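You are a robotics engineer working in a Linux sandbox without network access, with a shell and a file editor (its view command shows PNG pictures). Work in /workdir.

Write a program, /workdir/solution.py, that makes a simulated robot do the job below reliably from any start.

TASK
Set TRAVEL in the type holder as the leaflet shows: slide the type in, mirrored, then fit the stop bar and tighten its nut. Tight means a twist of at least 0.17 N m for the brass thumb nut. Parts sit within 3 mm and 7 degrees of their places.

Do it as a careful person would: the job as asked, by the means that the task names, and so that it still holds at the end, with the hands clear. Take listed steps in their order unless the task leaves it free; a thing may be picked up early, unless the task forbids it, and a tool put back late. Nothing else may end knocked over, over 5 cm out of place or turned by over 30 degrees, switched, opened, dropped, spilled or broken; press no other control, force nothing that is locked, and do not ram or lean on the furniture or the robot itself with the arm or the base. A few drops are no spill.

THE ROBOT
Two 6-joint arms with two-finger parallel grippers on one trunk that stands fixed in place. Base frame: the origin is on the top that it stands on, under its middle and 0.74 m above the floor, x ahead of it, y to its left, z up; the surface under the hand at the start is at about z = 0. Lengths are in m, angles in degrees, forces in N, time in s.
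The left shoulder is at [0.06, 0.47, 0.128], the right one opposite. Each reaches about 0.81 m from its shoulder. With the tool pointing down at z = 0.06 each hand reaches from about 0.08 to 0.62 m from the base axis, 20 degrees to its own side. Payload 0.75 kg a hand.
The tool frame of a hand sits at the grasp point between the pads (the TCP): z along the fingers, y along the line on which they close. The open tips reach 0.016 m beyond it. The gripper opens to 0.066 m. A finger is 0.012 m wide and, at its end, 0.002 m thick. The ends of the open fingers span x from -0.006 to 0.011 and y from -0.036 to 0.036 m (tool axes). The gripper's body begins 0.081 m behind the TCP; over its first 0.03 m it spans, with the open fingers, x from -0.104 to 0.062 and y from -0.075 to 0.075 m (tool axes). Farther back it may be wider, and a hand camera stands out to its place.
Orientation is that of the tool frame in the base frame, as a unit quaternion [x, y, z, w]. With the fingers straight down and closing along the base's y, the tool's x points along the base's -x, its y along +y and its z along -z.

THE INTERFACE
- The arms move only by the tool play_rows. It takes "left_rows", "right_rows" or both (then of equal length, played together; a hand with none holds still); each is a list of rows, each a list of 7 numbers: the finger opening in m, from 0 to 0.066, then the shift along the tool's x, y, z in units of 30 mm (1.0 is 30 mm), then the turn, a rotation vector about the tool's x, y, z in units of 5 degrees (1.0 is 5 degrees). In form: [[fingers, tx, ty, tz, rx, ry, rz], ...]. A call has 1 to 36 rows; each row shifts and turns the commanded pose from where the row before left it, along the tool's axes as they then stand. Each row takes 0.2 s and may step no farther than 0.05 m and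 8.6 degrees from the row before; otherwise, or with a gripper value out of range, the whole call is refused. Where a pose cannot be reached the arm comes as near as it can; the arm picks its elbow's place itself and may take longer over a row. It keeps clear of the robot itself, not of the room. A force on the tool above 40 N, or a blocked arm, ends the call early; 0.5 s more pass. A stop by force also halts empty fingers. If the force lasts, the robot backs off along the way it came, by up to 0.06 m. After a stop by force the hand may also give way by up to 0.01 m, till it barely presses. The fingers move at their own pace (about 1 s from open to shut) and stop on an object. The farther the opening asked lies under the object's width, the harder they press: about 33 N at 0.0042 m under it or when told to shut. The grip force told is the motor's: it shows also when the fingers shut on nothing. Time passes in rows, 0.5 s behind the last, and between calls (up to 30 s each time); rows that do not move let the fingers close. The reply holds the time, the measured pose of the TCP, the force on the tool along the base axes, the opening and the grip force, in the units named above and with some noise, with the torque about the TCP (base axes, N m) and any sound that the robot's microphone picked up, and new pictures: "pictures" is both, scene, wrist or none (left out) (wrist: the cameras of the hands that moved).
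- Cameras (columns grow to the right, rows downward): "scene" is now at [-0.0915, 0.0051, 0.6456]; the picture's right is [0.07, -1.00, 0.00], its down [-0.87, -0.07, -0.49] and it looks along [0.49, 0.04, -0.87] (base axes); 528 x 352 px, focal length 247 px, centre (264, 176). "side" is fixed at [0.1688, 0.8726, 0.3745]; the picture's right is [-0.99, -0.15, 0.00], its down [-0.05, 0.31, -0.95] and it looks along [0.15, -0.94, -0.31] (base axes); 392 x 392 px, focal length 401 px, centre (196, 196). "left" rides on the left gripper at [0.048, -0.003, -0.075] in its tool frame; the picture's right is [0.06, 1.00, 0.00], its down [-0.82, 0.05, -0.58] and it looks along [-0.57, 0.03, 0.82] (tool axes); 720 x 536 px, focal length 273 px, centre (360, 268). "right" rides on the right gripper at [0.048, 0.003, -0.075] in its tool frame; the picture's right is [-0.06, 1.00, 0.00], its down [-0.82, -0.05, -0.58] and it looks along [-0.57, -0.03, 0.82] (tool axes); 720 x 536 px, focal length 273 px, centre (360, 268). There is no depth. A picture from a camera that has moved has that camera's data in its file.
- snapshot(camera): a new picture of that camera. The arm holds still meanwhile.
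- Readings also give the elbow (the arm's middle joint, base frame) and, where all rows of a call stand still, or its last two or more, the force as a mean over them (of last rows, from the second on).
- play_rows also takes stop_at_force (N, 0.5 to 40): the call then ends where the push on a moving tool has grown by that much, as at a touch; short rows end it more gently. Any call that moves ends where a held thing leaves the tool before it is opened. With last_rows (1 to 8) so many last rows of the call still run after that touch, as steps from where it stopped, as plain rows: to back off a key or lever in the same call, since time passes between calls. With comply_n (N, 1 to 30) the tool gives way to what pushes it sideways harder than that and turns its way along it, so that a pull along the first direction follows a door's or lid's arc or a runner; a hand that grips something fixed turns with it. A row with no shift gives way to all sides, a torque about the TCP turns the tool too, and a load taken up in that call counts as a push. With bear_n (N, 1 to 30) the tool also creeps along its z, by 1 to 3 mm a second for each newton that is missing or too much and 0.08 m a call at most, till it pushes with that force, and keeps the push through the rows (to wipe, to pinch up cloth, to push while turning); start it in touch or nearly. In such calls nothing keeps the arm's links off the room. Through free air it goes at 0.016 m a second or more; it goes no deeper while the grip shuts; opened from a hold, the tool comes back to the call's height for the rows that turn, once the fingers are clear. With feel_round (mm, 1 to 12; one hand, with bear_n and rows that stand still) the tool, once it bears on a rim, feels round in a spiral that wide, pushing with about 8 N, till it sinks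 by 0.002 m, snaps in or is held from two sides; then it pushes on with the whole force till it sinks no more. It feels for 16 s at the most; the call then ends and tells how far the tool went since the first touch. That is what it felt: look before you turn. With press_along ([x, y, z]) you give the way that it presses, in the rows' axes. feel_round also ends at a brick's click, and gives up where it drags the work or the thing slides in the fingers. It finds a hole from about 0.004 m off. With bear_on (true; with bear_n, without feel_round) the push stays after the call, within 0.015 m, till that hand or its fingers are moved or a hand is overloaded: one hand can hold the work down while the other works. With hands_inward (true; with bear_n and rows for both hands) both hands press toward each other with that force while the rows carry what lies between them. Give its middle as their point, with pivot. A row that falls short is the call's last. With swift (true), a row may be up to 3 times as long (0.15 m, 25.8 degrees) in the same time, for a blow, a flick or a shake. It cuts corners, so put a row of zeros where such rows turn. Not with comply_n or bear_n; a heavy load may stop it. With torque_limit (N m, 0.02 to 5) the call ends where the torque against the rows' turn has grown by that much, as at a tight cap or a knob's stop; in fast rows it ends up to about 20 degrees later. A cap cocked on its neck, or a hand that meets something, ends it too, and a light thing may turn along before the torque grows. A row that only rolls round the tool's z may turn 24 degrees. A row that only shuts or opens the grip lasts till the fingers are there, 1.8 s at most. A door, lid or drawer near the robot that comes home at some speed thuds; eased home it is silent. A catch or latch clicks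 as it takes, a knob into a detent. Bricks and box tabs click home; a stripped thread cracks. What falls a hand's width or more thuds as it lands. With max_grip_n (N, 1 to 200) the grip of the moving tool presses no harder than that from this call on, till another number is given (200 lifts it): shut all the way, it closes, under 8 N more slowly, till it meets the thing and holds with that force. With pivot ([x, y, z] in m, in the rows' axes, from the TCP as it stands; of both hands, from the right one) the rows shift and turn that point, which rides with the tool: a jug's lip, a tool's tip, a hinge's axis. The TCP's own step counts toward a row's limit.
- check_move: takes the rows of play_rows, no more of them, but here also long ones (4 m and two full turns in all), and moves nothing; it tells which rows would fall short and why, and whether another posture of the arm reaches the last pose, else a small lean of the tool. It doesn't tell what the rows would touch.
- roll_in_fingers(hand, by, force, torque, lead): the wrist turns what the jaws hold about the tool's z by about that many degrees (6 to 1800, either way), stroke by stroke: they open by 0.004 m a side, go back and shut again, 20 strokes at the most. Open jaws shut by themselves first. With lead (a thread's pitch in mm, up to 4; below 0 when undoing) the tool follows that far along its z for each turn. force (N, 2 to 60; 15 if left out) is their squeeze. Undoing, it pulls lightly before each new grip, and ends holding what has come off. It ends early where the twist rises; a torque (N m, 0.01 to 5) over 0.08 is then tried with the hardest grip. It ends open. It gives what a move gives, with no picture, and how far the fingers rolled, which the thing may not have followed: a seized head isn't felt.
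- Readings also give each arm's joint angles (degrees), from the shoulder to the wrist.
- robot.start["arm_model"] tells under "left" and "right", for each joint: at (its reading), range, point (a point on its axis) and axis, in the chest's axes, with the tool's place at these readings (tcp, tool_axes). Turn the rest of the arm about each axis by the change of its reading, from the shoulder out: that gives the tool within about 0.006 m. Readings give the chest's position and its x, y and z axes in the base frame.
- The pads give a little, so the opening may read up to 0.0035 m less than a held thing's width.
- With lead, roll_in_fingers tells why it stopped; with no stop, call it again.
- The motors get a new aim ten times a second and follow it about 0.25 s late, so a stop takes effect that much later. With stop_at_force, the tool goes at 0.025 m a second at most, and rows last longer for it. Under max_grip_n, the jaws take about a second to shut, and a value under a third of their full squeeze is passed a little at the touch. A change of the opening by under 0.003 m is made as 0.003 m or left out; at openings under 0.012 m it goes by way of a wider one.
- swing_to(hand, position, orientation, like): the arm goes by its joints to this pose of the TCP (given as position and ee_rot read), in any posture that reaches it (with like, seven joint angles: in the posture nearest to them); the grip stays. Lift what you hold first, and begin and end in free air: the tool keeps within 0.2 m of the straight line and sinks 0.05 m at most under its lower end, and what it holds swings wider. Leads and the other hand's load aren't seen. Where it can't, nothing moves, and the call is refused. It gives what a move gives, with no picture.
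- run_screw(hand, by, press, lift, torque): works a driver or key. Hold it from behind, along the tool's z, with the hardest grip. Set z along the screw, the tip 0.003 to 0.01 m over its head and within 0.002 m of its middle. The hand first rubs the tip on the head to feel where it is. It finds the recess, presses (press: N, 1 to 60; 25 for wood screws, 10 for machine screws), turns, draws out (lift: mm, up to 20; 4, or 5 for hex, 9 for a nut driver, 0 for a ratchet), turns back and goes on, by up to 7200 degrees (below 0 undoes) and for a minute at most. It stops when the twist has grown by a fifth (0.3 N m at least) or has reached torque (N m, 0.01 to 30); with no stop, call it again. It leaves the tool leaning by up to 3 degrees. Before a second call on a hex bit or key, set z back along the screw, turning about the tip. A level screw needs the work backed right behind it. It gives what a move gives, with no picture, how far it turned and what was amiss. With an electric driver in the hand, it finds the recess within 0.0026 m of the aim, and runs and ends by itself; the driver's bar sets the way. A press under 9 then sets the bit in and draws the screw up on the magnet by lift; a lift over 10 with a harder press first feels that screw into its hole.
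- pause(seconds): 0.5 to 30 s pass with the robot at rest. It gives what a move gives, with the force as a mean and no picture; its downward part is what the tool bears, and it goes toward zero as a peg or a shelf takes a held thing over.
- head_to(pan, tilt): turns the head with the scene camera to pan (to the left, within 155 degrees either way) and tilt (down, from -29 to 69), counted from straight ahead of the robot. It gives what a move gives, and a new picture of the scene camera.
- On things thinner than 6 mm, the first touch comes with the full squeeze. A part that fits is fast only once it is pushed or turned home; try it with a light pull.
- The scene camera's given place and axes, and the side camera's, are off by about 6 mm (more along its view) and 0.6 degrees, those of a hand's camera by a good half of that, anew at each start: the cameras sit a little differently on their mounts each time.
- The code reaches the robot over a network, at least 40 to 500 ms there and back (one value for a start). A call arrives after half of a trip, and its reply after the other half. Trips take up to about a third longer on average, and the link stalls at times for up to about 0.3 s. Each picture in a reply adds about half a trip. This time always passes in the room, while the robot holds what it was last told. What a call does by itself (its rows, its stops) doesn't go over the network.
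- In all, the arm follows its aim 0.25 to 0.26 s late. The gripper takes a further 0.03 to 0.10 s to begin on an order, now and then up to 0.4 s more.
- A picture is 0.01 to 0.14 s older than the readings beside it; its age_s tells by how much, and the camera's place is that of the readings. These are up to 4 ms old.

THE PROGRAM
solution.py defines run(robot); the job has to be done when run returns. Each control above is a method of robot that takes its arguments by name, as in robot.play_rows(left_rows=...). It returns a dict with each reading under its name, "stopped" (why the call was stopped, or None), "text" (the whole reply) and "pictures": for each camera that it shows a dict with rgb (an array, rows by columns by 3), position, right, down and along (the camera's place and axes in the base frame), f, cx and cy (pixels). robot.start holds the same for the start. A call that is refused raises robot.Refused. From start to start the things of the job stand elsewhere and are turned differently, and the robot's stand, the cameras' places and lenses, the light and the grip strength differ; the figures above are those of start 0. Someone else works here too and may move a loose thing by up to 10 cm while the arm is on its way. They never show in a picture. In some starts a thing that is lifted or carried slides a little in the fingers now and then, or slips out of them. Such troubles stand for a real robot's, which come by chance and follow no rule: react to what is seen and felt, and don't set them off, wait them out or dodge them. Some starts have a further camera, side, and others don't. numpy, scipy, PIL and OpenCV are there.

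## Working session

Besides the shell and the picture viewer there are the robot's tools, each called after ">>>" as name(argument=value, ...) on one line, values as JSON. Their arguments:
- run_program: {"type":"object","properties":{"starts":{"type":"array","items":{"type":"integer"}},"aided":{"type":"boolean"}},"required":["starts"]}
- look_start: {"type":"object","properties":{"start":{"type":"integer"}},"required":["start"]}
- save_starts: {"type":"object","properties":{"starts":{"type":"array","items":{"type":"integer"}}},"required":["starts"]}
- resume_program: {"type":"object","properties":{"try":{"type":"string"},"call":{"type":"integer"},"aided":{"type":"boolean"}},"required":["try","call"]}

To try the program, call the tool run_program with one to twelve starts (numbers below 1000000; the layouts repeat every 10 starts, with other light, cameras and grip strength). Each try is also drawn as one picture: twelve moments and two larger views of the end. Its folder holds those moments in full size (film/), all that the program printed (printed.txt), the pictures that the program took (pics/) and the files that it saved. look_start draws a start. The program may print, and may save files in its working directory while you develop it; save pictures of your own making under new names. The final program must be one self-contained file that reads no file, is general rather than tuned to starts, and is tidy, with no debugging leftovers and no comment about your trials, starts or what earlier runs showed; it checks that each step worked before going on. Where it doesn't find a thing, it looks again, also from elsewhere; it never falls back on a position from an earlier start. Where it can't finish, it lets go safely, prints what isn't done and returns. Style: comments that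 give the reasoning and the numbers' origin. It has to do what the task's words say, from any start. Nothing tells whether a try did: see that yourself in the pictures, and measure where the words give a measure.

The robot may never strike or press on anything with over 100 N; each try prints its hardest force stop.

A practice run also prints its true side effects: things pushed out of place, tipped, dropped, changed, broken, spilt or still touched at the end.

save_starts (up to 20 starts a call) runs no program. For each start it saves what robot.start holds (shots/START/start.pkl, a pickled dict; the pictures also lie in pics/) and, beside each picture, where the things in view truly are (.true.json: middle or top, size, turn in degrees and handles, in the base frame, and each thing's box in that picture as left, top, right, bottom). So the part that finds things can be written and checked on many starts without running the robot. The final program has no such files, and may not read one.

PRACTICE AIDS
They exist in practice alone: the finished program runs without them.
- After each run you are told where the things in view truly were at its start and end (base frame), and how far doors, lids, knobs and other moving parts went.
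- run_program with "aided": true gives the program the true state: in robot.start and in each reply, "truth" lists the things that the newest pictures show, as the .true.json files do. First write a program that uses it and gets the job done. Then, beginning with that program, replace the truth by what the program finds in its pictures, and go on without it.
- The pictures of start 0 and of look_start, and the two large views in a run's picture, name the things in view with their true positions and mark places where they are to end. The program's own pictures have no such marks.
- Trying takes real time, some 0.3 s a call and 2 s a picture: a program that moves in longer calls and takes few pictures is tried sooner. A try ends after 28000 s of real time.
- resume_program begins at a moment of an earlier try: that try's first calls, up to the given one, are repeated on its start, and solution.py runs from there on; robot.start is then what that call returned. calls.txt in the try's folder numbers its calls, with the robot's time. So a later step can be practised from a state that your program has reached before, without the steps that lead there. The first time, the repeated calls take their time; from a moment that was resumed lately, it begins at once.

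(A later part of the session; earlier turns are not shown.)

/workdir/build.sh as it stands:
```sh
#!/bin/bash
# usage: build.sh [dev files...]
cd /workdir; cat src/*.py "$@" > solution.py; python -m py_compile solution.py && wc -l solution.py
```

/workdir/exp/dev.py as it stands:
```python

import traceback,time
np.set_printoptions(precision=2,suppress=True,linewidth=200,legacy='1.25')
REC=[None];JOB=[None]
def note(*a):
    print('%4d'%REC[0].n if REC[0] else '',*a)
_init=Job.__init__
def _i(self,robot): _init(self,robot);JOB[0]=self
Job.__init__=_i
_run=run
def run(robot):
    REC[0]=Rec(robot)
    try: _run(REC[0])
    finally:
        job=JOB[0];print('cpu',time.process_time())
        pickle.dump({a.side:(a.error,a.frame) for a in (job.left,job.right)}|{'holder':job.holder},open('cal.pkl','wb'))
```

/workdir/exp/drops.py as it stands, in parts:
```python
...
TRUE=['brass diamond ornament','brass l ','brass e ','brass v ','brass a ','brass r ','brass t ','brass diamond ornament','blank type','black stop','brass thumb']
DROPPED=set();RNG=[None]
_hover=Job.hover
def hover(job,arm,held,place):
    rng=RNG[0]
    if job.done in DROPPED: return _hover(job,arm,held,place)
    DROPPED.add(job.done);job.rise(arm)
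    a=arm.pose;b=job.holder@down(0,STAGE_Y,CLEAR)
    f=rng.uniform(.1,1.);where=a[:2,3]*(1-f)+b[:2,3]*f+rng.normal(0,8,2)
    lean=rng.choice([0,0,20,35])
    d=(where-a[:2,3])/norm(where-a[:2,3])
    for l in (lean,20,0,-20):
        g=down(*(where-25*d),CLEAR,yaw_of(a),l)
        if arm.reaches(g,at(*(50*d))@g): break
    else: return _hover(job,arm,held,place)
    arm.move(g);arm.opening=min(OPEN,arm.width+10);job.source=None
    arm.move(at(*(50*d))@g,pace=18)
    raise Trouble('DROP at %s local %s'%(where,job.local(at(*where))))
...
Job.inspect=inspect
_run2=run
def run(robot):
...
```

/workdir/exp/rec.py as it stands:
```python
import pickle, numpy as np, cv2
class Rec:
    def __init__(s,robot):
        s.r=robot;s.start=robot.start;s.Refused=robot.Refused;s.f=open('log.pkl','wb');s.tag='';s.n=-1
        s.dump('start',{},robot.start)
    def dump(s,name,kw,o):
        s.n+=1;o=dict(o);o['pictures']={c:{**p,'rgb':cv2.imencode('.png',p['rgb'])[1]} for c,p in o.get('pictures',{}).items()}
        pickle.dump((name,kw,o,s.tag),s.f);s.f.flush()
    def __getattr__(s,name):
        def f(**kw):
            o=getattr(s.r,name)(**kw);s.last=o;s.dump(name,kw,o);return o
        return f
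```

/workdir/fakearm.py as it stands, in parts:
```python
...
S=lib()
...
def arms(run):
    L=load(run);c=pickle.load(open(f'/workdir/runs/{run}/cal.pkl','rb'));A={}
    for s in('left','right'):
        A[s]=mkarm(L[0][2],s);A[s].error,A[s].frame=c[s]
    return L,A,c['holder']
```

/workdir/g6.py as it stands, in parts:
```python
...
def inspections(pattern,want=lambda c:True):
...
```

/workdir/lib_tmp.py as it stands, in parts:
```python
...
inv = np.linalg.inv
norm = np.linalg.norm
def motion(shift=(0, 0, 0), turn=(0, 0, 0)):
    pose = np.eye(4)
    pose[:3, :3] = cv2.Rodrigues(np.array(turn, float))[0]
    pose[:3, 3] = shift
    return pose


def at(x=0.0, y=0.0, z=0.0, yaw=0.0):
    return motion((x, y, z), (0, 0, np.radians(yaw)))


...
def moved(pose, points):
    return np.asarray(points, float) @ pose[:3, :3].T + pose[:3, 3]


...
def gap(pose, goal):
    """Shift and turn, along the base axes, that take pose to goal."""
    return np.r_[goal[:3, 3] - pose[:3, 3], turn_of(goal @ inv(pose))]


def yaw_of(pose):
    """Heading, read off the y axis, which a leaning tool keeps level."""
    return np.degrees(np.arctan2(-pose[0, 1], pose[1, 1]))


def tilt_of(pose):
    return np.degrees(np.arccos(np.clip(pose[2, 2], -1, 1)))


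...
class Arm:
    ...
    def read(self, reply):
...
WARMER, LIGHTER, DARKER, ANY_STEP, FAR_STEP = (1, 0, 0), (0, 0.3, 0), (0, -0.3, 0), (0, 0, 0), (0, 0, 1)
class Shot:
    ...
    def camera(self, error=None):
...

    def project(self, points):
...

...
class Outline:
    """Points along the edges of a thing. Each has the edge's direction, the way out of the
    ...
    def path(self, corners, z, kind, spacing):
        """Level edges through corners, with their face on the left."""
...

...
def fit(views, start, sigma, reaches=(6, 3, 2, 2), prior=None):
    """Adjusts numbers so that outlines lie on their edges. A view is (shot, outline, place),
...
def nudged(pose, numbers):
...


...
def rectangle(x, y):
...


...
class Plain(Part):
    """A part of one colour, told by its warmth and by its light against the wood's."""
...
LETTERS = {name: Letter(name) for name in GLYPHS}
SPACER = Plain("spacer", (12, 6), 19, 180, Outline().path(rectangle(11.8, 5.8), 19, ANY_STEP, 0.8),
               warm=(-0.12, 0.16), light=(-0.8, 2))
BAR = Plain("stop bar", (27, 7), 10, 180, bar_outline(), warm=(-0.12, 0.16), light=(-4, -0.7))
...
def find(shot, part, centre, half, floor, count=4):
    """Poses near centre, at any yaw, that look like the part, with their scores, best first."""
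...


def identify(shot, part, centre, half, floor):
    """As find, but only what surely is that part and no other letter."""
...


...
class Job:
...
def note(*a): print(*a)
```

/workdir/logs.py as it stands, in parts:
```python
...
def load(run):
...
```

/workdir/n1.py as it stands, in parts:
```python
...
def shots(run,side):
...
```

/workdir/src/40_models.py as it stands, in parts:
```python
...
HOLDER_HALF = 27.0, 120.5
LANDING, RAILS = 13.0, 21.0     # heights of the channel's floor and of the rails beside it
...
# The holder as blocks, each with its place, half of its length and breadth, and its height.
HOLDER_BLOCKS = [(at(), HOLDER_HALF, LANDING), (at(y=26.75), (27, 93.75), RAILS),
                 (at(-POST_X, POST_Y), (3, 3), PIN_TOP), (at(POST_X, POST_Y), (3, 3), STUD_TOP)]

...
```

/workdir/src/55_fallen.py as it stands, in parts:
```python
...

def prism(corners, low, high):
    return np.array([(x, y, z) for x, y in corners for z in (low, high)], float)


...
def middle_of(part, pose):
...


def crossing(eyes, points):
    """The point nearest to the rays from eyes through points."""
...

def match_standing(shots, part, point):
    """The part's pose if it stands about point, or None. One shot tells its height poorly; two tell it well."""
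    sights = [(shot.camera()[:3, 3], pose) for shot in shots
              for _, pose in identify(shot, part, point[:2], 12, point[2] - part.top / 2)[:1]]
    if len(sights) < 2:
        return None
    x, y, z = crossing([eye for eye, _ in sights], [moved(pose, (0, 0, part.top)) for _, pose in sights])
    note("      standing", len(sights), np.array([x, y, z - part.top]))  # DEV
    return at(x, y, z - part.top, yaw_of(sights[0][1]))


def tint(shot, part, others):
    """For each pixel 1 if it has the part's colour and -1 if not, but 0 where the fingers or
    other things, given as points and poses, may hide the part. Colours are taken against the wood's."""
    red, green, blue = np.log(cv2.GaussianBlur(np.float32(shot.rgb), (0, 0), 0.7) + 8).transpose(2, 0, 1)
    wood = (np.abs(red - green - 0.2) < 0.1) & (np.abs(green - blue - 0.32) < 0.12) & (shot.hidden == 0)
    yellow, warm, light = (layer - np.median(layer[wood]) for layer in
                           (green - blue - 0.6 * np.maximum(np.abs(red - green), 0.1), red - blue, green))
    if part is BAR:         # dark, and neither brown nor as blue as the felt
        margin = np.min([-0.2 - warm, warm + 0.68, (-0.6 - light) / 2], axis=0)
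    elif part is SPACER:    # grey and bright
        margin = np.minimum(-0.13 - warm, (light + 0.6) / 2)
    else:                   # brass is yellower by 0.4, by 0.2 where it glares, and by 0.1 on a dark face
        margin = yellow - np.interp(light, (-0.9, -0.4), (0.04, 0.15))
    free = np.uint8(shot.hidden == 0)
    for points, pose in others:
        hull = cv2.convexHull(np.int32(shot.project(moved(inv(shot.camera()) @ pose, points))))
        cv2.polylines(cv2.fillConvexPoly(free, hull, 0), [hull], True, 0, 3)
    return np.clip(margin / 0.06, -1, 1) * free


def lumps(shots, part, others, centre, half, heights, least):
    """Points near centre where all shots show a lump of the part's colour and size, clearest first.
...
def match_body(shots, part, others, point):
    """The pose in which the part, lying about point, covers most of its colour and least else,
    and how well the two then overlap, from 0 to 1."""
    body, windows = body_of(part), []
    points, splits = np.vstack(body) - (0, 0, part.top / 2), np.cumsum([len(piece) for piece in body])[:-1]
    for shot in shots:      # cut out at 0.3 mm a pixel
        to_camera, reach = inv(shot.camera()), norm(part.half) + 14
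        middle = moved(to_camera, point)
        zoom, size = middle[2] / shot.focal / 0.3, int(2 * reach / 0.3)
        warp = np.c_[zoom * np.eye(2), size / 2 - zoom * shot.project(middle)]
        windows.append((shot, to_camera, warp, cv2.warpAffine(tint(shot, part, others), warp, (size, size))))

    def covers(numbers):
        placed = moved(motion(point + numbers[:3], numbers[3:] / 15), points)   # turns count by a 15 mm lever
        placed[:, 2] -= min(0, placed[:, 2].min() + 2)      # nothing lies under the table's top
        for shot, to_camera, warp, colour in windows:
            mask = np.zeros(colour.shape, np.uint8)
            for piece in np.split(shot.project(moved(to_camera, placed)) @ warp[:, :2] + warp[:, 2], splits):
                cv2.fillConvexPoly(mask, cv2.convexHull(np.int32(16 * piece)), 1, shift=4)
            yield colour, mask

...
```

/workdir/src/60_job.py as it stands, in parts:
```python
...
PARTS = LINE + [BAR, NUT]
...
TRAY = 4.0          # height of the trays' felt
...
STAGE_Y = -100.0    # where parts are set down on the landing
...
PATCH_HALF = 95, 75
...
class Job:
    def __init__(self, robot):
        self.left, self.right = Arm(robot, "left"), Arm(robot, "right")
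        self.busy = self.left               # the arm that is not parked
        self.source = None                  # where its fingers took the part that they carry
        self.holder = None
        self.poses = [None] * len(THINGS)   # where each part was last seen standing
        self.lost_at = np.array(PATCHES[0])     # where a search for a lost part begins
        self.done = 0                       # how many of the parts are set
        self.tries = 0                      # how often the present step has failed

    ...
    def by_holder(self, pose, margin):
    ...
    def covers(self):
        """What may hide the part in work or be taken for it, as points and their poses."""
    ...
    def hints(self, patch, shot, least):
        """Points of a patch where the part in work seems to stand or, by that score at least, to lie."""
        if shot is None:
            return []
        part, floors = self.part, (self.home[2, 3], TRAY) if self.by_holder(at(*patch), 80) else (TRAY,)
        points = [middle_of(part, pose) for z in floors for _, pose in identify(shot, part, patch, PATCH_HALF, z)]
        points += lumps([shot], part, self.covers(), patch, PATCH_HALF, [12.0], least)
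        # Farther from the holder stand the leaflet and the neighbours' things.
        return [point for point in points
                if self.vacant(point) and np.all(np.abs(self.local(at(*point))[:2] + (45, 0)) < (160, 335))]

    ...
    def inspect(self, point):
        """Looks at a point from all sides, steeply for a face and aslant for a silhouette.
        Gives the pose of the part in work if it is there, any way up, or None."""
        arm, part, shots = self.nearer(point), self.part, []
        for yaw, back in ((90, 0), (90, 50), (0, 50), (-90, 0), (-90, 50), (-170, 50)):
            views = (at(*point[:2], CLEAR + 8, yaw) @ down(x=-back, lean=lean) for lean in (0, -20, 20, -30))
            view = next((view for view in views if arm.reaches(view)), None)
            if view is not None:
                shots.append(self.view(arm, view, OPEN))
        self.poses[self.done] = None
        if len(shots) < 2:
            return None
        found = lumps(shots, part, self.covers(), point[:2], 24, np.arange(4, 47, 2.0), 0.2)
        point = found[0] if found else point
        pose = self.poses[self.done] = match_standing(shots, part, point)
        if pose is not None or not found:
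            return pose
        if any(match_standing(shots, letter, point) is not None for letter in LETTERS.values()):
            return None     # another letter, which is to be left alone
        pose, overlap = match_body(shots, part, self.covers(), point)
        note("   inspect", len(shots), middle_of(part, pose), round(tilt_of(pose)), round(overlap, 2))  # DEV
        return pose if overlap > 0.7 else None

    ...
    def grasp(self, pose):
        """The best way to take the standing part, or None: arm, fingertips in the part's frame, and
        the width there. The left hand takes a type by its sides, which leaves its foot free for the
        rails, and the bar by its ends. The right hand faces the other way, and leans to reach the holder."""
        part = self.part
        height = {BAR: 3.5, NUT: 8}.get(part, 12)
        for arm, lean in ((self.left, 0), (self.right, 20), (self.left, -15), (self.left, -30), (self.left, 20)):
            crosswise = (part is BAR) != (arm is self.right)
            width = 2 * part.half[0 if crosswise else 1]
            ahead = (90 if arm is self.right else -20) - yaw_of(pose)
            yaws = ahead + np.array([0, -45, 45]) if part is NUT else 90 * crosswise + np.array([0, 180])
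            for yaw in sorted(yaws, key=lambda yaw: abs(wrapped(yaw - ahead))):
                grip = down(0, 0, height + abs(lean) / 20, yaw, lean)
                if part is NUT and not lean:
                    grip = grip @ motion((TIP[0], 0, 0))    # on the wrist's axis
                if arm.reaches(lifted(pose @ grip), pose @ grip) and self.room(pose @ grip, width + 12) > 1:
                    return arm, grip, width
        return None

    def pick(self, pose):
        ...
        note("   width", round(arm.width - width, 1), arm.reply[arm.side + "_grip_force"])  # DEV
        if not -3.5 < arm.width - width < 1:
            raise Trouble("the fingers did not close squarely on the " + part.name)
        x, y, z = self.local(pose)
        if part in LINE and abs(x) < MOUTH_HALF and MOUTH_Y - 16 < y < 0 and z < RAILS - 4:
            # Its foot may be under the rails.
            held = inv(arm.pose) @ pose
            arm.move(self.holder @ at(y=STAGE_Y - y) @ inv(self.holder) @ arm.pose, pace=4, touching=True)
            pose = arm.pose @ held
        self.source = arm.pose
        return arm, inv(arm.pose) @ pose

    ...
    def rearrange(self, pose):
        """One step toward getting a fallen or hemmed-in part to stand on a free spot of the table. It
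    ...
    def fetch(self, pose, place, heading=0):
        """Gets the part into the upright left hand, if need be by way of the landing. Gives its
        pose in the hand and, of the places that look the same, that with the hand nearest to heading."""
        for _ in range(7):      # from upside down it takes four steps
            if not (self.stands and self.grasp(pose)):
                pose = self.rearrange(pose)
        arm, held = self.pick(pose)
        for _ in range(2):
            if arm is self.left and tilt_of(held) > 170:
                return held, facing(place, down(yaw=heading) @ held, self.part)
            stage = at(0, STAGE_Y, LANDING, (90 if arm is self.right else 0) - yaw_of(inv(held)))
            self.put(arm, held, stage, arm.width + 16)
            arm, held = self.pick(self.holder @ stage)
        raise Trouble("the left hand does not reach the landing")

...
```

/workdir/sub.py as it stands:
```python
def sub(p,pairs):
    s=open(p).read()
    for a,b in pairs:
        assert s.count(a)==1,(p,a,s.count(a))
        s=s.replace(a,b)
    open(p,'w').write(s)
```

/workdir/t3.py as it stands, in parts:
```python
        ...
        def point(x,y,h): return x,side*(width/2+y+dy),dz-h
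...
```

View /workdir/v/a.png

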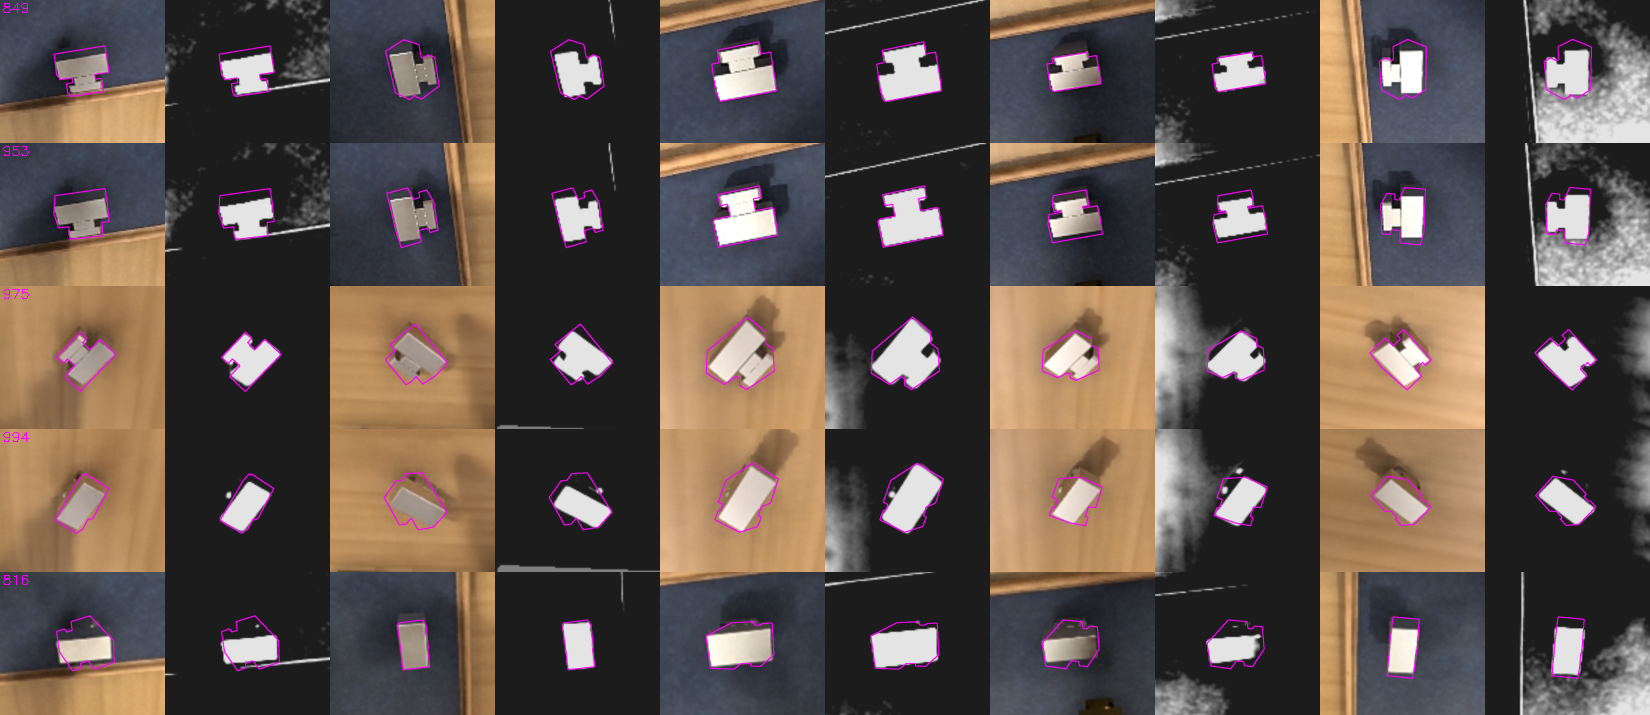

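```bash
cd /workdir && python - <<'E'
from sub import sub
s=open('src/55_fallen.py').read()
a=s.index('def match_standing');b=s.index('def tint(')
s=s[:a]+'''def match_face(shots, part, point):
    """The part's pose if its top face shows about point, or None. One shot tells
    its height and tilt poorly; several tell them well."""
    sights = [(shot.camera()[:3, 3], pose) for shot in shots
              for _, pose in identify(shot, part, point[:2], 12, point[2] - part.top / 2)[:1]]
    if len(sights) < 2:
        return None
    eyes, faces = zip(*((eye, moved(pose, (0, 0, part.top))) for eye, pose in sights))
    face = at(*crossing(eyes, faces), yaw_of(sights[0][1]))

    def place(k):       # after the pose's six numbers, two for each shot allow for the arm's errors
        to_camera = inv(shots[k].camera())
        return lambda n: at(*n[6 + 2 * k:8 + 2 * k]) @ to_camera @ nudged(face, n[:6]) @ at(z=-part.top)

    sigma = np.r_[3, 3, 3, np.radians([10, 10, 5]), np.full(2 * len(shots), 0.5)]
    views = [(shot, part.outline, place(k)) for k, shot in enumerate(shots)]
    numbers, quality = fit(views, np.zeros(len(sigma)), sigma, (5, 3, 3, 2, 2))
    pose = nudged(face, numbers[:6]) @ at(z=-part.top)
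    note("      face", part.name, len(sights), pose[:3, 3], round(tilt_of(pose), 1), np.array(quality)[:, 0])  # DEV
    return pose if np.mean(quality, axis=0)[0] > 0.6 else None


'''+s[b:]
open('src/55_fallen.py','w').write(s)
sub('src/55_fallen.py',[
('''    for shot in shots:      # cut out''','''    sides = np.vstack([np.sign(piece - piece.mean(0)) for piece in body])
    for shot in shots:      # cut out'''),
('''        placed = moved(motion(point + numbers[:3], numbers[3:] / 15), points)   # turns count by a 15 mm lever
''','''        pose = motion(point + numbers[:3], numbers[3:] / 15)    # turns count by a 15 mm lever
        placed = moved(pose, points)
'''),
('''        for shot, to_camera, warp, colour in windows:
            mask = np.zeros(colour.shape, np.uint8)
            for piece in np.split(shot.project(moved(to_camera, placed)) @ warp[:, :2] + warp[:, 2], splits):
                cv2.fillConvexPoly(mask, cv2.convexHull(np.int32(16 * piece)), 1, shift=4)
''','''        # The spacer's walls mirror the table, so only its upper faces have its colour.
        shown = np.split(((sides * pose[2, :3]).max(1) > 0.35) | (part is not SPACER), splits)
        for shot, to_camera, warp, colour in windows:
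            mask = np.zeros(colour.shape, np.uint8)
            corners = np.int32(16 * (shot.project(moved(to_camera, placed)) @ warp[:, :2] + warp[:, 2]))
            for piece, keep in zip(np.split(corners, splits), shown):
                cv2.fillConvexPoly(mask, cv2.convexHull(piece[keep]), 1, shift=4)
'''),
])
E
sed -i 's/match_standing/match_face/g' src/60_job.py
python g6.py '027*' 8 | grep -v "no lump"; python g6.py '027*' 9; cp v/a.png v/b.png
cat > g7.py <<'E'
from g6 import *
N=[];S.note=lambda *a:N.append(a) if 'face' in a[0] else None
for c in inspections(sys.argv[1],lambda c:c['k']>=8 or (c['truth'] and c['truth'][1]<45)):
    part=S.PARTS[c['k']];P=S.lumps(c['shots'],part,c['covers'],c['point'][:2],24,np.arange(4,47,2.),.2)
    N.clear();t=time.time();p=S.match_face(c['shots'],part,P[0] if P else c['point'])
    print(c['run'][4:],c['end'],part.name,c['truth'] and c['truth'][1],N and N[0][2:],'%.1fs'%(time.time()-t))
E
python g7.py '027*' | sed 's/array//g;s/np.float64//g'
```

```text
027_start29 849 [300. -23.  14.] [299.51 -20.77   9.11] 91 0.89 (array([289., -25.,  10.]), 90)
027_start29 953 [299. -23.  14.] [299.58 -20.81   9.34] 91 0.91 (array([289., -25.,  10.]), 90)
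027_start29 975 [254. 108.  10.] [255.61 108.35   5.27] 90 0.86 (array([245., 105.,   6.]), 90)
027_start29 994 [256. 110.  18.] [255.09 110.46  16.44] 174 0.81 (array([245., 106.,  10.]), 0)
027_start34 816 [302. -68.  20.] [301.63 -68.41  18.75] 173 0.8 (array([289., -75.,  14.]), 0)
027_start29 1048 [365.  44.  10.] [365.45  39.54  10.27] 110 0.71 (array([354.,  36.,  12.]), 16)
027_start29 1065 [366.  41.  10.] [365.34  39.56  10.15] 70 0.72 (array([354.,  36.,  12.]), 16)
027_start29 1084 [366.  42.  10.] [365.21  39.74  10.61] 70 0.72 (array([354.,  36.,  12.]), 16)
027_start29 1101 [366.  43.   8.] [365.27  39.24  10.58] 71 0.71 (array([354.,  36.,  12.]), 16)
027_start29 1120 [366.  43.  10.] [365.35  39.54  10.14] 69 0.72 (array([354.,  36.,  12.]), 16)
027_start29 1137 [366.  43.  10.] [365.2   39.55  10.25] 111 0.72 (array([354.,  36.,  12.]), 16)
027_start29 1154 [365.  43.  12.] [365.19  39.5   10.63] 110 0.72 (array([354.,  36.,  12.]), 16)
027_start34 880 [378. -21.  12.] [376.52 -17.8   10.75] 69 0.81 (array([365., -26.,  10.]), 10)
027_start34 908 [376.  -4.   6.] [376.82  -6.24   6.22] 72 0.81 (array([366., -15.,   5.]), 0)
027_start34 952 [343.  42.  14.] [342.5   39.17  16.99] 179 0.83 (array([331.,  31.,  19.]), 0)
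027_start34 1002 [344.  44.  14.] [343.29  40.65  17.11] 180 0.83 (array([332.,  32.,  19.]), 0)
027_start34 1046 [340.  41.  12.] [339.74  40.33  16.97] 178 0.83 (array([328.,  32.,  19.]), 0)
027_start34 1097 [342.  43.  14.] [341.32  41.61  16.93] 1 0.83 (array([330.,  33.,  19.]), 0)
027_start34 1144 [340.  41.  14.] [339.47  37.86  16.99] 2 0.83 (array([328.,  30.,  19.]), 0)
start29 92 ornament 0 (4, ([252.39, 109.63,  -0.6 ]), (0.6), ([1., 1., 1., 1., 1., 1.])) 1.6s
start29 215 L 0 (4, ([253.4 , 112.23,  -0.65]), (0.9), ([0.99, 0.98, 0.96, 1.  , 0.99, 1.  ])) 1.9s
start29 274 E 0 (2, ([215.71, 201.1 ,  -0.15]), (0.4), ([1.  , 0.99, 0.97, 1.  , 0.99, 1.  ])) 1.2s
start29 402 V 0 (4, ([250.55, 111.83,  -0.65]), (0.3), ([1.  , 1.  , 0.98, 1.  , 0.99, 1.  ])) 3.2s
start29 451 A 0 (2, ([300.37,  42.37,  -1.04]), (0.1), ([0.98, 0.97, 0.98, 1.  , 1.  , 1.  ])) 1.4s
start29 540 R 0 (3, ([256.46, 112.3 ,  -0.69]), (0.5), ([1.  , 0.99, 0.97, 1.  , 0.99, 0.99])) 1.4s
start29 676 T 0 (3, ([254.18, 109.99,  -0.59]), (0.4), ([0.99, 0.93, 0.99, 1.  , 1.  , 1.  ])) 1.4s
start29 797 ornament 0 (4, ([254.24, 111.31,  -0.62]), (0.5), ([1., 1., 1., 1., 1., 1.])) 1.5s
start29 849 spacer 90 [] 0.3s
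start29 883 spacer None [] 0.2s
start29 890 spacer None [] 0.3s
start29 897 spacer None [] 0.3s
start29 904 spacer None [] 0.2s
start29 911 spacer None [] 0.2s
start29 918 spacer None [] 0.2s
start29 953 spacer 90 [] 0.3s
start29 975 spacer 90 [] 0.3s
start29 994 spacer 0 (6, ([255.3 , 109.89,  -0.41]), (1.0), ([1., 1., 1., 1., 1., 1.])) 0.3s
start29 1048 stop bar 16 (3, ([365.54,  40.21,   3.17]), (4.9), ([0.8 , 0.77, 0.52, 0.77, 0.69, 0.45])) 0.9s
start29 1065 stop bar 16 (2, ([365.13,  40.64,   5.95]), (7.3), ([0.82, 0.75, 0.38, 0.77, 0.7 , 0.39])) 0.9s
start29 1084 stop bar 16 (3, ([364.94,  40.71,   6.14]), (7.4), ([0.81, 0.75, 0.48, 0.81, 0.69, 0.38])) 0.9s
start29 1101 stop bar 16 (3, ([365.26,  40.19,   3.13]), (5.5), ([0.81, 0.77, 0.55, 0.76, 0.71, 0.48])) 0.9s
start29 1120 stop bar 16 (2, ([365.34,  40.62,   4.14]), (5.6), ([0.83, 0.75, 0.4 , 0.77, 0.69, 0.51])) 0.9s
start29 1137 stop bar 16 (3, ([365.49,  40.6 ,   5.75]), (9.2), ([0.82, 0.76, 0.48, 0.76, 0.66, 0.44])) 0.9s
start29 1154 stop bar 16 (2, ([364.52,  40.58,   5.87]), (6.0), ([0.68, 0.74, 0.28, 0.75, 0.74, 0.34])) 0.9s
start34 87 ornament 0 (3, ([254.93,  64.54,  -0.29]), (0.6), ([1., 1., 1., 1., 1., 1.])) 1.2s
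start34 186 L 0 (3, ([252.76,  63.04,  -0.41]), (1.1), ([0.98, 0.96, 0.92, 1.  , 1.  , 0.96])) 1.7s
start34 309 E 0 (3, ([257.25,  63.65,  -0.32]), (0.4), ([0.99, 0.98, 0.97, 1.  , 0.99, 1.  ])) 1.6s
start34 366 V 0 (4, ([282.23, 279.93,   0.12]), (0.3), ([1.  , 1.  , 0.98, 1.  , 1.  , 0.98])) 3.5s
start34 423 V 0 (5, ([252.77,  65.21,  -0.32]), (0.7), ([0.98, 0.97, 0.98, 1.  , 1.  , 0.98])) 3.5s
start34 482 A 0 (4, ([310.1 , -29.49,  -1.53]), (0.8), ([0.98, 0.98, 1.  , 1.  , 0.98, 0.99])) 1.7s
start34 607 R 0 (3, ([253.87,  66.44,  -0.45]), (0.7), ([1.  , 0.97, 0.99, 1.  , 0.99, 0.97])) 1.6s
start34 698 T 0 (3, ([255.86,  65.52,  -0.34]), (0.3), ([0.98, 0.91, 1.  , 1.  , 1.  , 0.99])) 1.5s
start34 750 ornament 31 [] 0.6s
start34 768 ornament 0 (3, ([261.52,  59.91,  -0.42]), (0.6), ([1., 1., 1., 1., 1., 1.])) 1.3s
start34 816 spacer 0 (6, ([302.09, -68.32,   2.96]), (0.9), ([1., 1., 1., 1., 1., 1.])) 0.3s
start34 880 stop bar 10 (5, ([377.04, -18.74,   3.26]), (10.1), ([0.98, 1.  , 1.  , 0.99, 0.98, 1.  ])) 0.9s
start34 908 stop bar 0 (6, ([376.79,  -6.54,  -1.55]), (0.1), ([0.96, 1.  , 0.93, 0.88, 0.82, 0.92])) 0.9s
start34 952 stop bar 0 (6, ([342.15,  38.31,  12.26]), (0.2), ([0.83, 1.  , 1.  , 0.94, 0.95, 1.  ])) 1.0s
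start34 1002 stop bar 0 (6, ([342.99,  39.76,  12.33]), (0.2), ([0.83, 1.  , 1.  , 0.92, 0.97, 1.  ])) 0.9s
start34 1046 stop bar 0 (6, ([339.3 ,  39.54,  12.23]), (0.1), ([0.76, 1.  , 1.  , 0.93, 1.  , 0.99])) 0.9s
start34 1097 stop bar 0 (6, ([341.03,  40.83,  12.29]), (0.1), ([0.9 , 1.  , 1.  , 0.94, 0.99, 1.  ])) 1.1s
start34 1144 stop bar 0 (6, ([338.98,  37.11,  12.21]), (0.2), ([0.85, 1.  , 0.99, 0.94, 1.  , 0.97])) 1.0s
```

View /workdir/v/b.png

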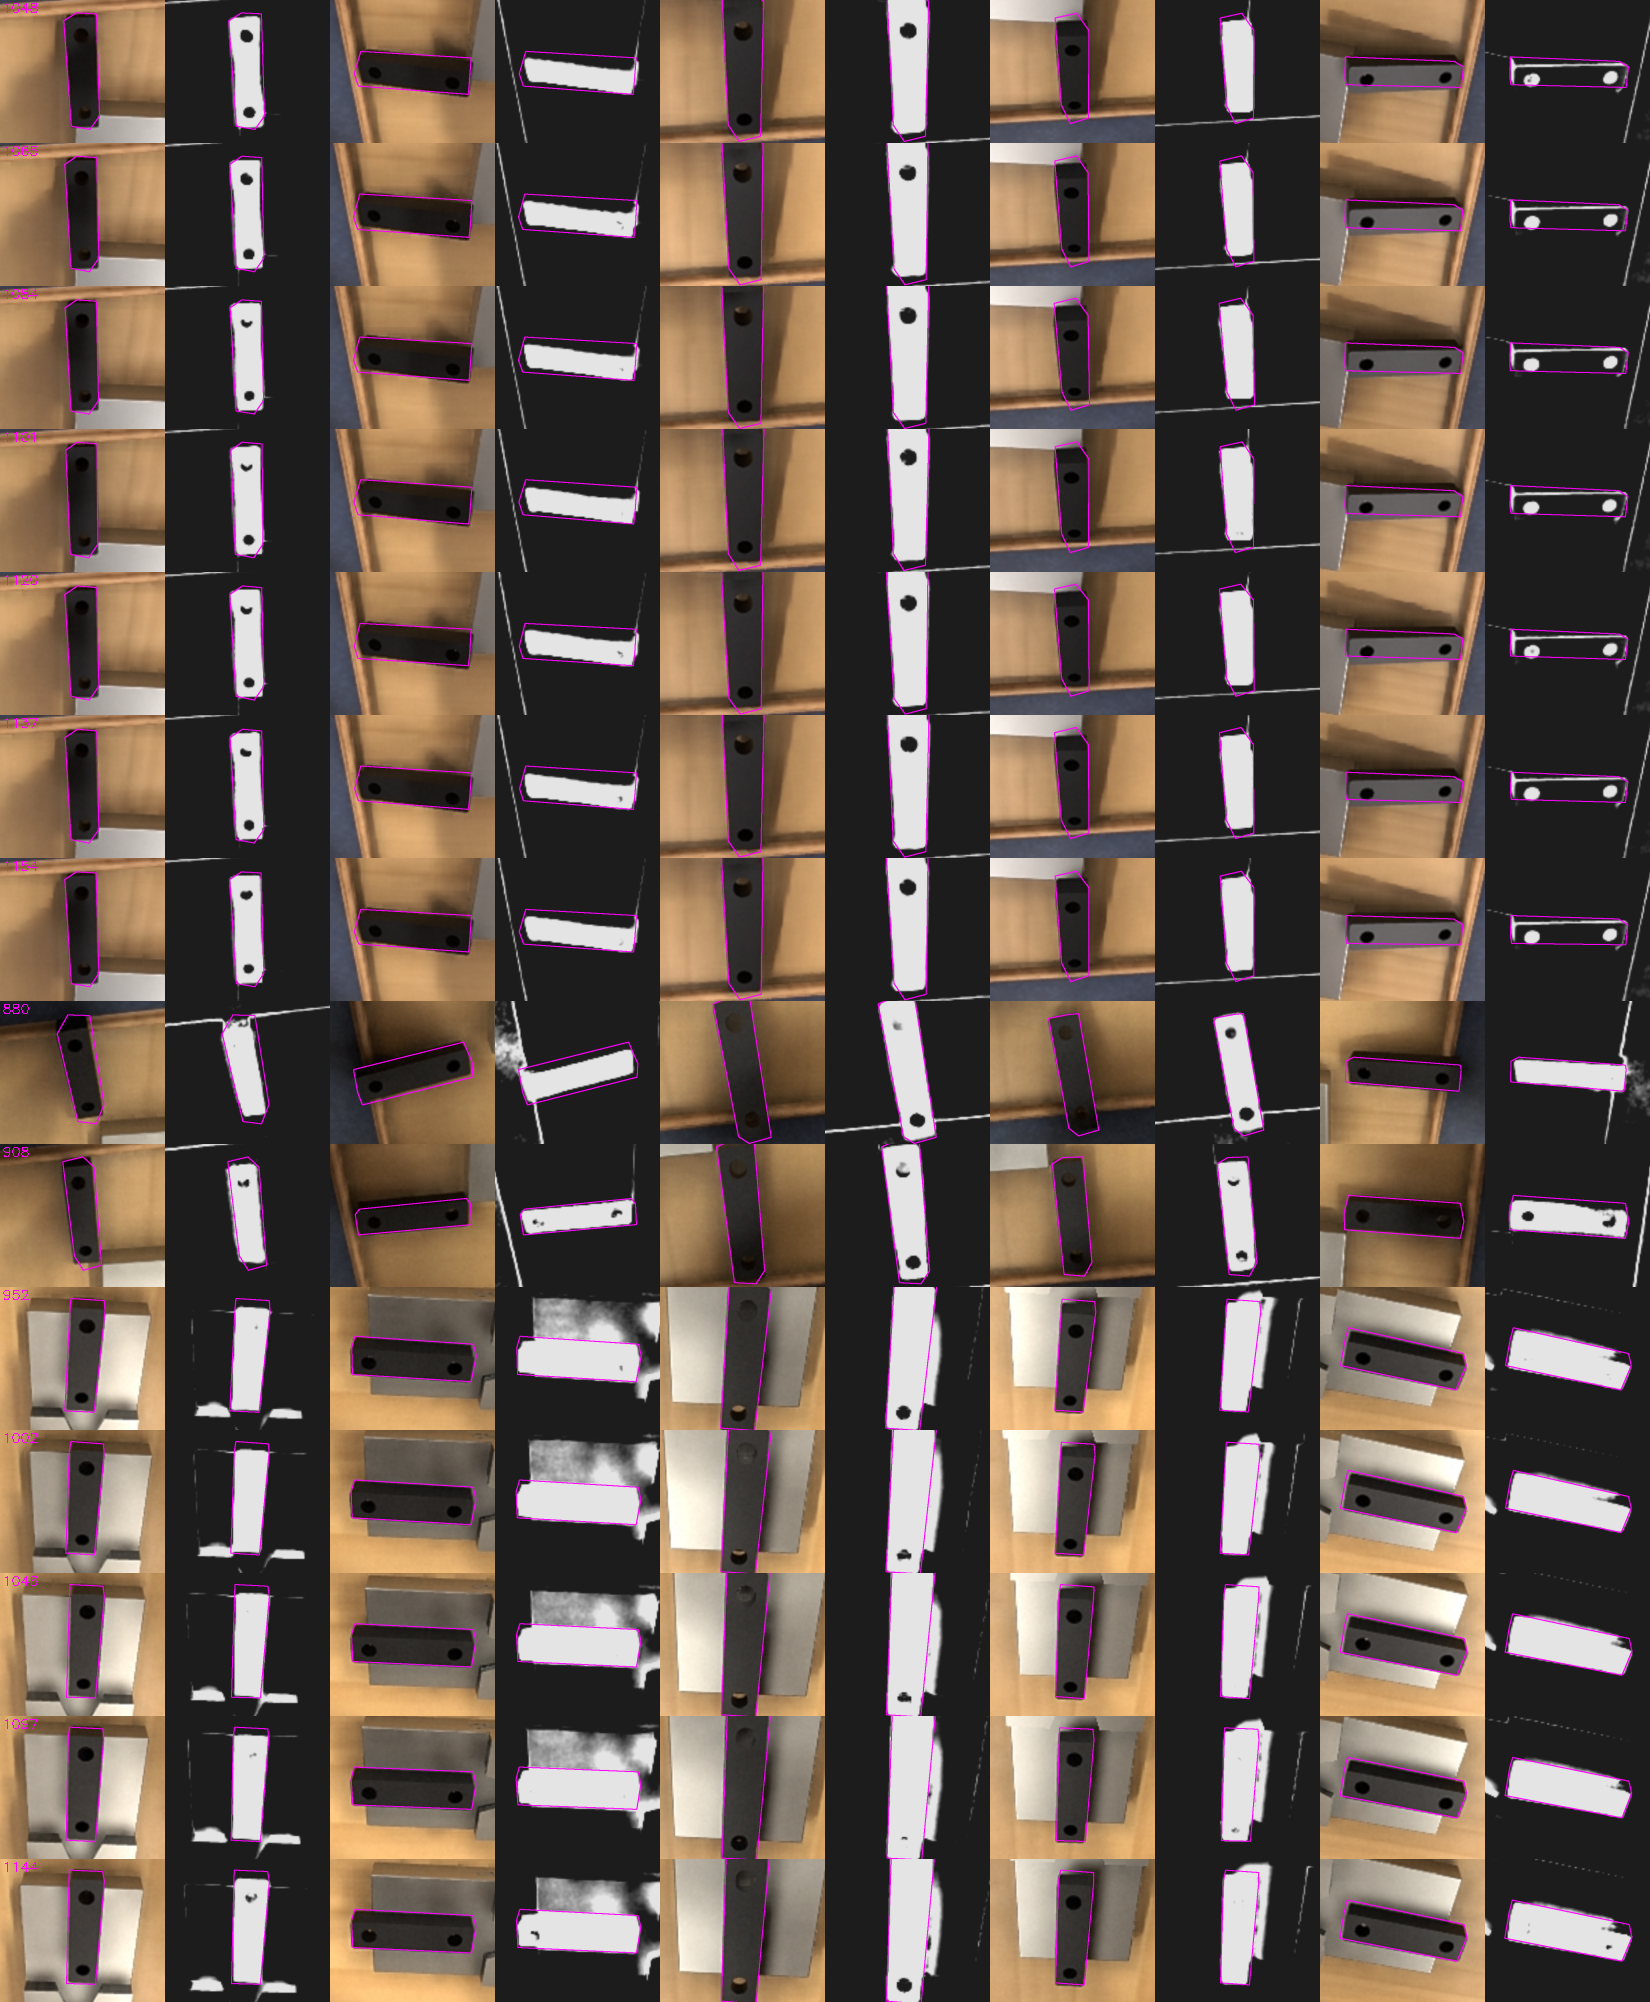

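```bash
cd /workdir && python - <<'E'
from sub import sub
sub('src/55_fallen.py',[
('''    if part is BAR:         # dark, and neither brown nor as blue as the felt
        margin = np.min([-0.2 - warm, warm + 0.68, (-0.6 - light) / 2], axis=0)
''','''    if part is BAR:         # dark grey or, on its walls, very dark brown; never as blue as the felt
        margin = np.maximum(np.minimum(-0.2 - warm, (-0.6 - light) / 2), (-1.3 - light) / 2)
        margin = np.minimum(margin, warm + 0.68)
'''),
("sigma, (5, 3, 3, 2, 2))","sigma, (8, 8, 5, 3, 2, 2))"),
("np.mean(quality, axis=0)[0] > 0.6 else None","np.mean(quality, axis=0)[0] > 0.8 else None     # the part itself gives over 0.9"),
])
E
python g6.py '027*' 9 1048,1065,880,908,952,1144;python g7.py '027*' | sed 's/array//g;s/np.float64//g' | grep -E "bar|spacer 0" | cut -c1-130
cat > g8.py <<'E'
from n1 import *
from f5 import overlay
S.note=lambda *a:None
import itertools
for run in ('024_start33','024_start5'):
    L=load(run)
    for tag,g in itertools.groupby(((L[i][3],sh,a.pose.copy()) for i,sh,H,a in shots(run,'left') if L[i][3]),key=lambda t:t[0]):
        g=list(g);name=tag.rsplit(' ',3)[0]
        if name not in('spacer','stop bar','thumb nut'): continue
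        part={p.name:p for p in S.PARTS}[name];sh=[t[1] for t in g];c=g[0][2][:2,3]
        cov=[(S.prism(S.rectangle(*h),0,t),arms(run)[2]@p) for p,h,t in S.HOLDER_BLOCKS] if name=='spacer' and 0 else []
        P=S.lumps(sh,part,cov,c,24,np.arange(4,47,2.),.2)
        if not P: print(run,tag,'no lump');continue
        pose,q=S.match_body(sh,part,cov,P[0]);f=S.match_face(sh,part,P[0])
        print(run,tag,len(sh),S.middle_of(part,pose),round(S.tilt_of(pose)),round(q,2),f is not None)
E
python g8.py; python f5.py 'runs/025_*' | grep -E "spacer|bar|nut" | cut -c1-150
```

```text
027_start29 1048 [367.  42.   6.] [365.61  40.01   9.38] 14 0.82 (array([354.,  36.,  12.]), 16)
027_start29 1065 [366.  43.   6.] [365.47  39.79   9.61] 15 0.82 (array([354.,  36.,  12.]), 16)
027_start34 880 [378. -25.   6.] [376.8  -18.55   6.9 ] 9 0.87 (array([365., -26.,  10.]), 10)
027_start34 908 [376.  -8.   4.] [376.5   -7.78   3.19] 178 0.91 (array([366., -15.,   5.]), 0)
027_start34 952 [343.  40.  12.] [342.5   38.93  16.97] 180 0.85 (array([331.,  31.,  19.]), 0)
027_start34 1144 [340.  39.  14.] [339.44  37.78  17.01] 2 0.85 (array([328.,  30.,  19.]), 0)
start29 994 spacer 0 (6, ([255.3 , 109.89,  -0.41]), (1.0), ([1., 1., 1., 1., 1., 1.])) 0.3s
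start29 1048 stop bar 16 (3, ([364.93,  40.16,   6.37]), (5.9), ([0.82, 0.74, 0.37, 0.78, 0.57, 0.33])) 0.9s
start29 1065 stop bar 16 (2, ([365.01,  40.36,   6.19]), (5.3), ([0.74, 0.74, 0.35, 0.77, 0.57, 0.36])) 0.9s
start29 1084 stop bar 16 (2, ([364.81,  40.66,   5.54]), (3.1), ([0.69, 0.75, 0.27, 0.74, 0.76, 0.34])) 0.9s
start29 1101 stop bar 16 (3, ([365.27,  40.15,   3.14]), (5.4), ([0.8 , 0.78, 0.54, 0.76, 0.72, 0.47])) 0.9s
start29 1120 stop bar 16 (2, ([365.28,  40.38,   4.3 ]), (4.5), ([0.82, 0.73, 0.32, 0.78, 0.73, 0.42])) 0.9s
start29 1137 stop bar 16 (3, ([365.34,  40.01,   3.09]), (4.8), ([0.8 , 0.77, 0.5 , 0.79, 0.72, 0.49])) 0.9s
start29 1154 stop bar 16 (2, ([364.59,  40.59,   5.91]), (4.4), ([0.74, 0.77, 0.28, 0.69, 0.79, 0.32])) 0.8s
start34 816 spacer 0 (6, ([302.09, -68.32,   2.96]), (0.9), ([1., 1., 1., 1., 1., 1.])) 0.4s
start34 880 stop bar 10 (6, ([377.04, -18.74,   3.27]), (10.1), ([0.98, 1.  , 1.  , 0.99, 0.98, 1.  ])) 0.9s
start34 908 stop bar 0 (6, ([376.78,  -6.54,  -1.55]), (0.1), ([0.96, 1.  , 0.93, 0.89, 0.82, 0.92])) 0.9s
start34 952 stop bar 0 (6, ([342.15,  38.31,  12.26]), (0.2), ([0.83, 1.  , 1.  , 0.94, 0.96, 1.  ])) 0.9s
start34 1002 stop bar 0 (6, ([342.99,  39.76,  12.33]), (0.2), ([0.83, 1.  , 1.  , 0.92, 0.97, 1.  ])) 0.9s
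start34 1046 stop bar 0 (6, ([339.3 ,  39.54,  12.23]), (0.1), ([0.76, 1.  , 1.  , 0.93, 1.  , 0.99])) 0.9s
start34 1097 stop bar 0 (6, ([341.03,  40.83,  12.29]), (0.1), ([0.9 , 1.  , 1.  , 0.93, 0.99, 1.  ])) 1.0s
start34 1144 stop bar 0 (6, ([338.98,  37.11,  12.22]), (0.2), ([0.84, 1.  , 0.99, 0.94, 1.  , 0.97])) 1.0s
024_start33 spacer 0 0 landing 4 [327.39  77.89  31.17] 112 0.69 False
024_start33 spacer 0 0 table 4 [248.41 142.87   6.55] 67 0.88 False
024_start33 stop bar 0 0 landing 4 [320.11  77.76  18.46] 87 0.89 False
024_start33 stop bar 0 0 table 4 [249.82  96.94   4.2 ] 93 0.79 False
024_start5 spacer 0 0 landing 4 [320.53  25.85  28.11] 65 0.69 False
024_start5 spacer 0 0 table 4 [252.01 147.54   5.25] 88 0.91 False
024_start5 stop bar 0 0 landing 4 [330.5   25.54  19.93] 89 0.9 False
024_start5 stop bar 0 0 table 4 [249.64  99.15   5.83] 87 0.85 FalseTraceback (most recent call last):
  File "/workdir/f5.py", line 21, in <module>
    P=S.lumps(sh,part,oth,c['c'][:2]+(5,-5),24,np.arange(4,46,2.))
TypeError: lumps() missing 1 required positional argument: 'least'
```

```bash
cd /workdir && python - <<'E'
from sub import sub
sub('src/55_fallen.py',[
("sigma, (8, 8, 5, 3, 2, 2))","sigma, (5, 3, 3, 2, 2))"),
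('''def prism(corners''','''# On the holder, which has its colour, a spacer that has fallen flat is told by its profile instead.
PROFILE = [(8, 0), (8, 4), (5, 4), (5, 9), (12, 9), (12, 19)]
PROFILE = np.array(PROFILE + [(-x, z) for x, z in PROFILE[::-1]] + PROFILE[:1]) - (0, 9.5)
FLAT_SPACER = Plain("spacer", (12, 9.5), 12, 360, Outline().path(list(PROFILE), 12, ANY_STEP, 0.8),
                    SPACER.warm, SPACER.light)
SPACER_IN_FLAT = motion((0, -9.5, 6), (-np.pi / 2, 0, 0))


def prism(corners'''),
])
sub('src/40_models.py',[
('''HOLDER_BLOCKS = [(at(), HOLDER_HALF, LANDING), (at(y=26.75), (27, 93.75), RAILS),
''','''HOLDER_BLOCKS = [(at(), HOLDER_HALF, LANDING), (at(y=30), (27, 90.5), RAILS),
                 (at(-18.5, -63), (8.5, 4), RAILS), (at(18.5, -63), (8.5, 4), RAILS),
'''),
])
sub('src/60_job.py',[
('''        part, floors = self.part, (self.home[2, 3], TRAY) if self.by_holder(at(*patch), 80) else (TRAY,)
        points = [middle_of(part, pose) for z in floors for _, pose in identify(shot, part, patch, PATCH_HALF, z)]
        points += lumps([shot], part, self.covers(), patch, PATCH_HALF, [12.0], least)
''','''        faces = [(self.part, TRAY)]
        if self.by_holder(at(*patch), 80):
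            faces += [(self.part, self.home[2, 3])] + [(FLAT_SPACER, LANDING + 2)] * (self.part is SPACER)
        points = [middle_of(face, pose) for face, z in faces for _, pose in identify(shot, face, patch, PATCH_HALF, z)]
        points += lumps([shot], self.part, self.covers(), patch, PATCH_HALF, [12.0], least)
'''),
('''        point = found[0] if found else point
        pose = self.poses[self.done] = match_face(shots, part, point)
        if pose is not None or not found:
            return pose
        if any(match_face(shots, letter, point) is not None for letter in LETTERS.values()):
            return None     # another letter, which is to be left alone
''','''        point = found[0] if found and not (part is SPACER and self.by_holder(at(*point), 0)) else point
        pose = match_face(shots, part, point)
        if pose is not None:
            self.poses[self.done] = pose if tilt_of(pose) < 3.5 else None
            return pose
        pose = match_face(shots, FLAT_SPACER, point) if part is SPACER else None
        if pose is not None:
            return pose @ SPACER_IN_FLAT
        if not found or any(match_face(shots, letter, point) is not None for letter in LETTERS.values()):
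            return None     # another letter is to be left alone
'''),
('''        for _ in range(7):      # from upside down it takes four steps
            if not (self.stands and self.grasp(pose)):
                pose = self.rearrange(pose)
''','''        if self.missed is not None and norm(gap(pose, self.missed)[:3]) < 6:    # it may go better elsewhere
            pose = self.rearrange(pose)
        for _ in range(7):      # from upside down it takes four steps
            if not (self.stands and self.grasp(pose)):
                pose = self.rearrange(pose)
'''),
('''        part = self.part
        for _ in range(3):
            grasp = self.grasp(pose)
''','''        part = self.part
        for _ in range(3):
            grasp, self.missed = self.grasp(pose), pose
'''),
('''            pose = arm.pose @ held
        self.source = arm.pose
''','''            pose = arm.pose @ held
        self.source, self.missed = arm.pose, None
'''),
('''        self.holder = None
''','''        self.missed = None                  # where the part stood when a try to take it failed
        self.holder = None
'''),
("stage = at(0, STAGE_Y, LANDING, (90","stage = at(0, STAGE_Y - 4, LANDING, (90"),
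])
E
cat > g8.py <<'E'
from n1 import *
S.note=lambda *a:print(*a) if 'face' in a[0] else None
import itertools
for run in ('024_start33','024_start5'):
    L=load(run)
    for tag,g in itertools.groupby(((L[i][3],sh,a.pose.copy()) for i,sh,H,a in shots(run,'left') if L[i][3].startswith('spacer')),key=lambda t:t[0]):
        g=list(g);sh=[t[1] for t in g];c=g[0][2][:2,3];z=15 if 'landing' in tag else 2
        print(run,tag,[[round(s,2) for s,p in S.find(x,S.FLAT_SPACER,c,(95,75),z)] for x in sh])
        p=S.match_face(sh,S.FLAT_SPACER,np.r_[c,z+6])
        if p is not None: p=p@S.SPACER_IN_FLAT;print(S.middle_of(S.SPACER,p),S.tilt_of(p),p[:3,2])
E
python g8.py | sed 's/np.float64//g'
```

```text
024_start33 spacer 0 0 landing [[(0.91), (0.43), 0.0, 0.0], [(0.92), (0.53), (0.52), 0.0], [(0.89), (0.49), (0.34), 0.0], [(0.96), (0.51), 0.0, 0.0]]
      face spacer 4 [321.36  80.9   12.33] 2.1 [0.9  0.92 0.88 0.96]
[321.25  80.71  18.33] 90.0090659951332 [-0.86  0.5  -0.  ]
024_start33 spacer 0 0 table [[(0.87), (0.57), 0.0, 0.0], [(0.89), (0.52), (0.45), 0.0], [(0.83), (0.43), (0.35), 0.0], [(0.96), (0.96), (0.49), 0.0]]
      face spacer 4 [248.31 143.55  -1.18] 2.3 [0.85 0.89 0.78 1.  ]
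[248.5  143.4    4.82] 89.76167444876108 [-0.7  -0.72  0.  ]
024_start5 spacer 0 0 landing [[(1.0), (0.59), (0.5), 0.0], [(0.96), (0.54), (0.54), (0.52)], [(0.96), (0.55), (0.39), 0.0], [(0.96), (0.58), (0.51), (0.45)]]
      face spacer 4 [333.11  24.03  12.23] 1.2 [1.   0.96 0.95 0.96]
[332.99  24.01  18.23] 90.90139663685345 [-0.86  0.5  -0.02]
024_start5 spacer 0 0 table [[(0.93), (0.69), 0.0, 0.0], [(0.96), (0.52), (0.52), 0.0], [(0.8), (0.57), (0.47), 0.0], [(0.98), (0.5), (0.45), 0.0]]
      face spacer 3 [251.66 147.63  -1.86] 2.0 [0.92 0.96 0.84 0.99]
[251.81 147.48   4.14] 90.07394764270005 [-0.7  -0.72 -0.  ]
```

```bash
cd /workdir && python - <<'E'
s=open('exp/drops.py').read()
s=s.replace("DROPPED=set()","FIRST,EACH=8,3\nDROPPED=[]").replace("if job.done in DROPPED:","if DROPPED.count(job.done)>=EACH:").replace("DROPPED.add(job.done)","DROPPED.append(job.done)")
s=s.replace("d=(where-a[:2,3])/norm(where-a[:2,3])","d=(where-a[:2,3])/norm(where-a[:2,3])")
s=s.replace("_run2=run","""_sp=Job.set_parts
def set_parts(job):
    job.done=FIRST;_sp(job)
Job.set_parts=set_parts
_run2=run""")
open('exp/drops.py','w').write(s)
E
./build.sh exp/rec.py exp/dev.py exp/drops.py
```

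```text
1702 solution.py
```

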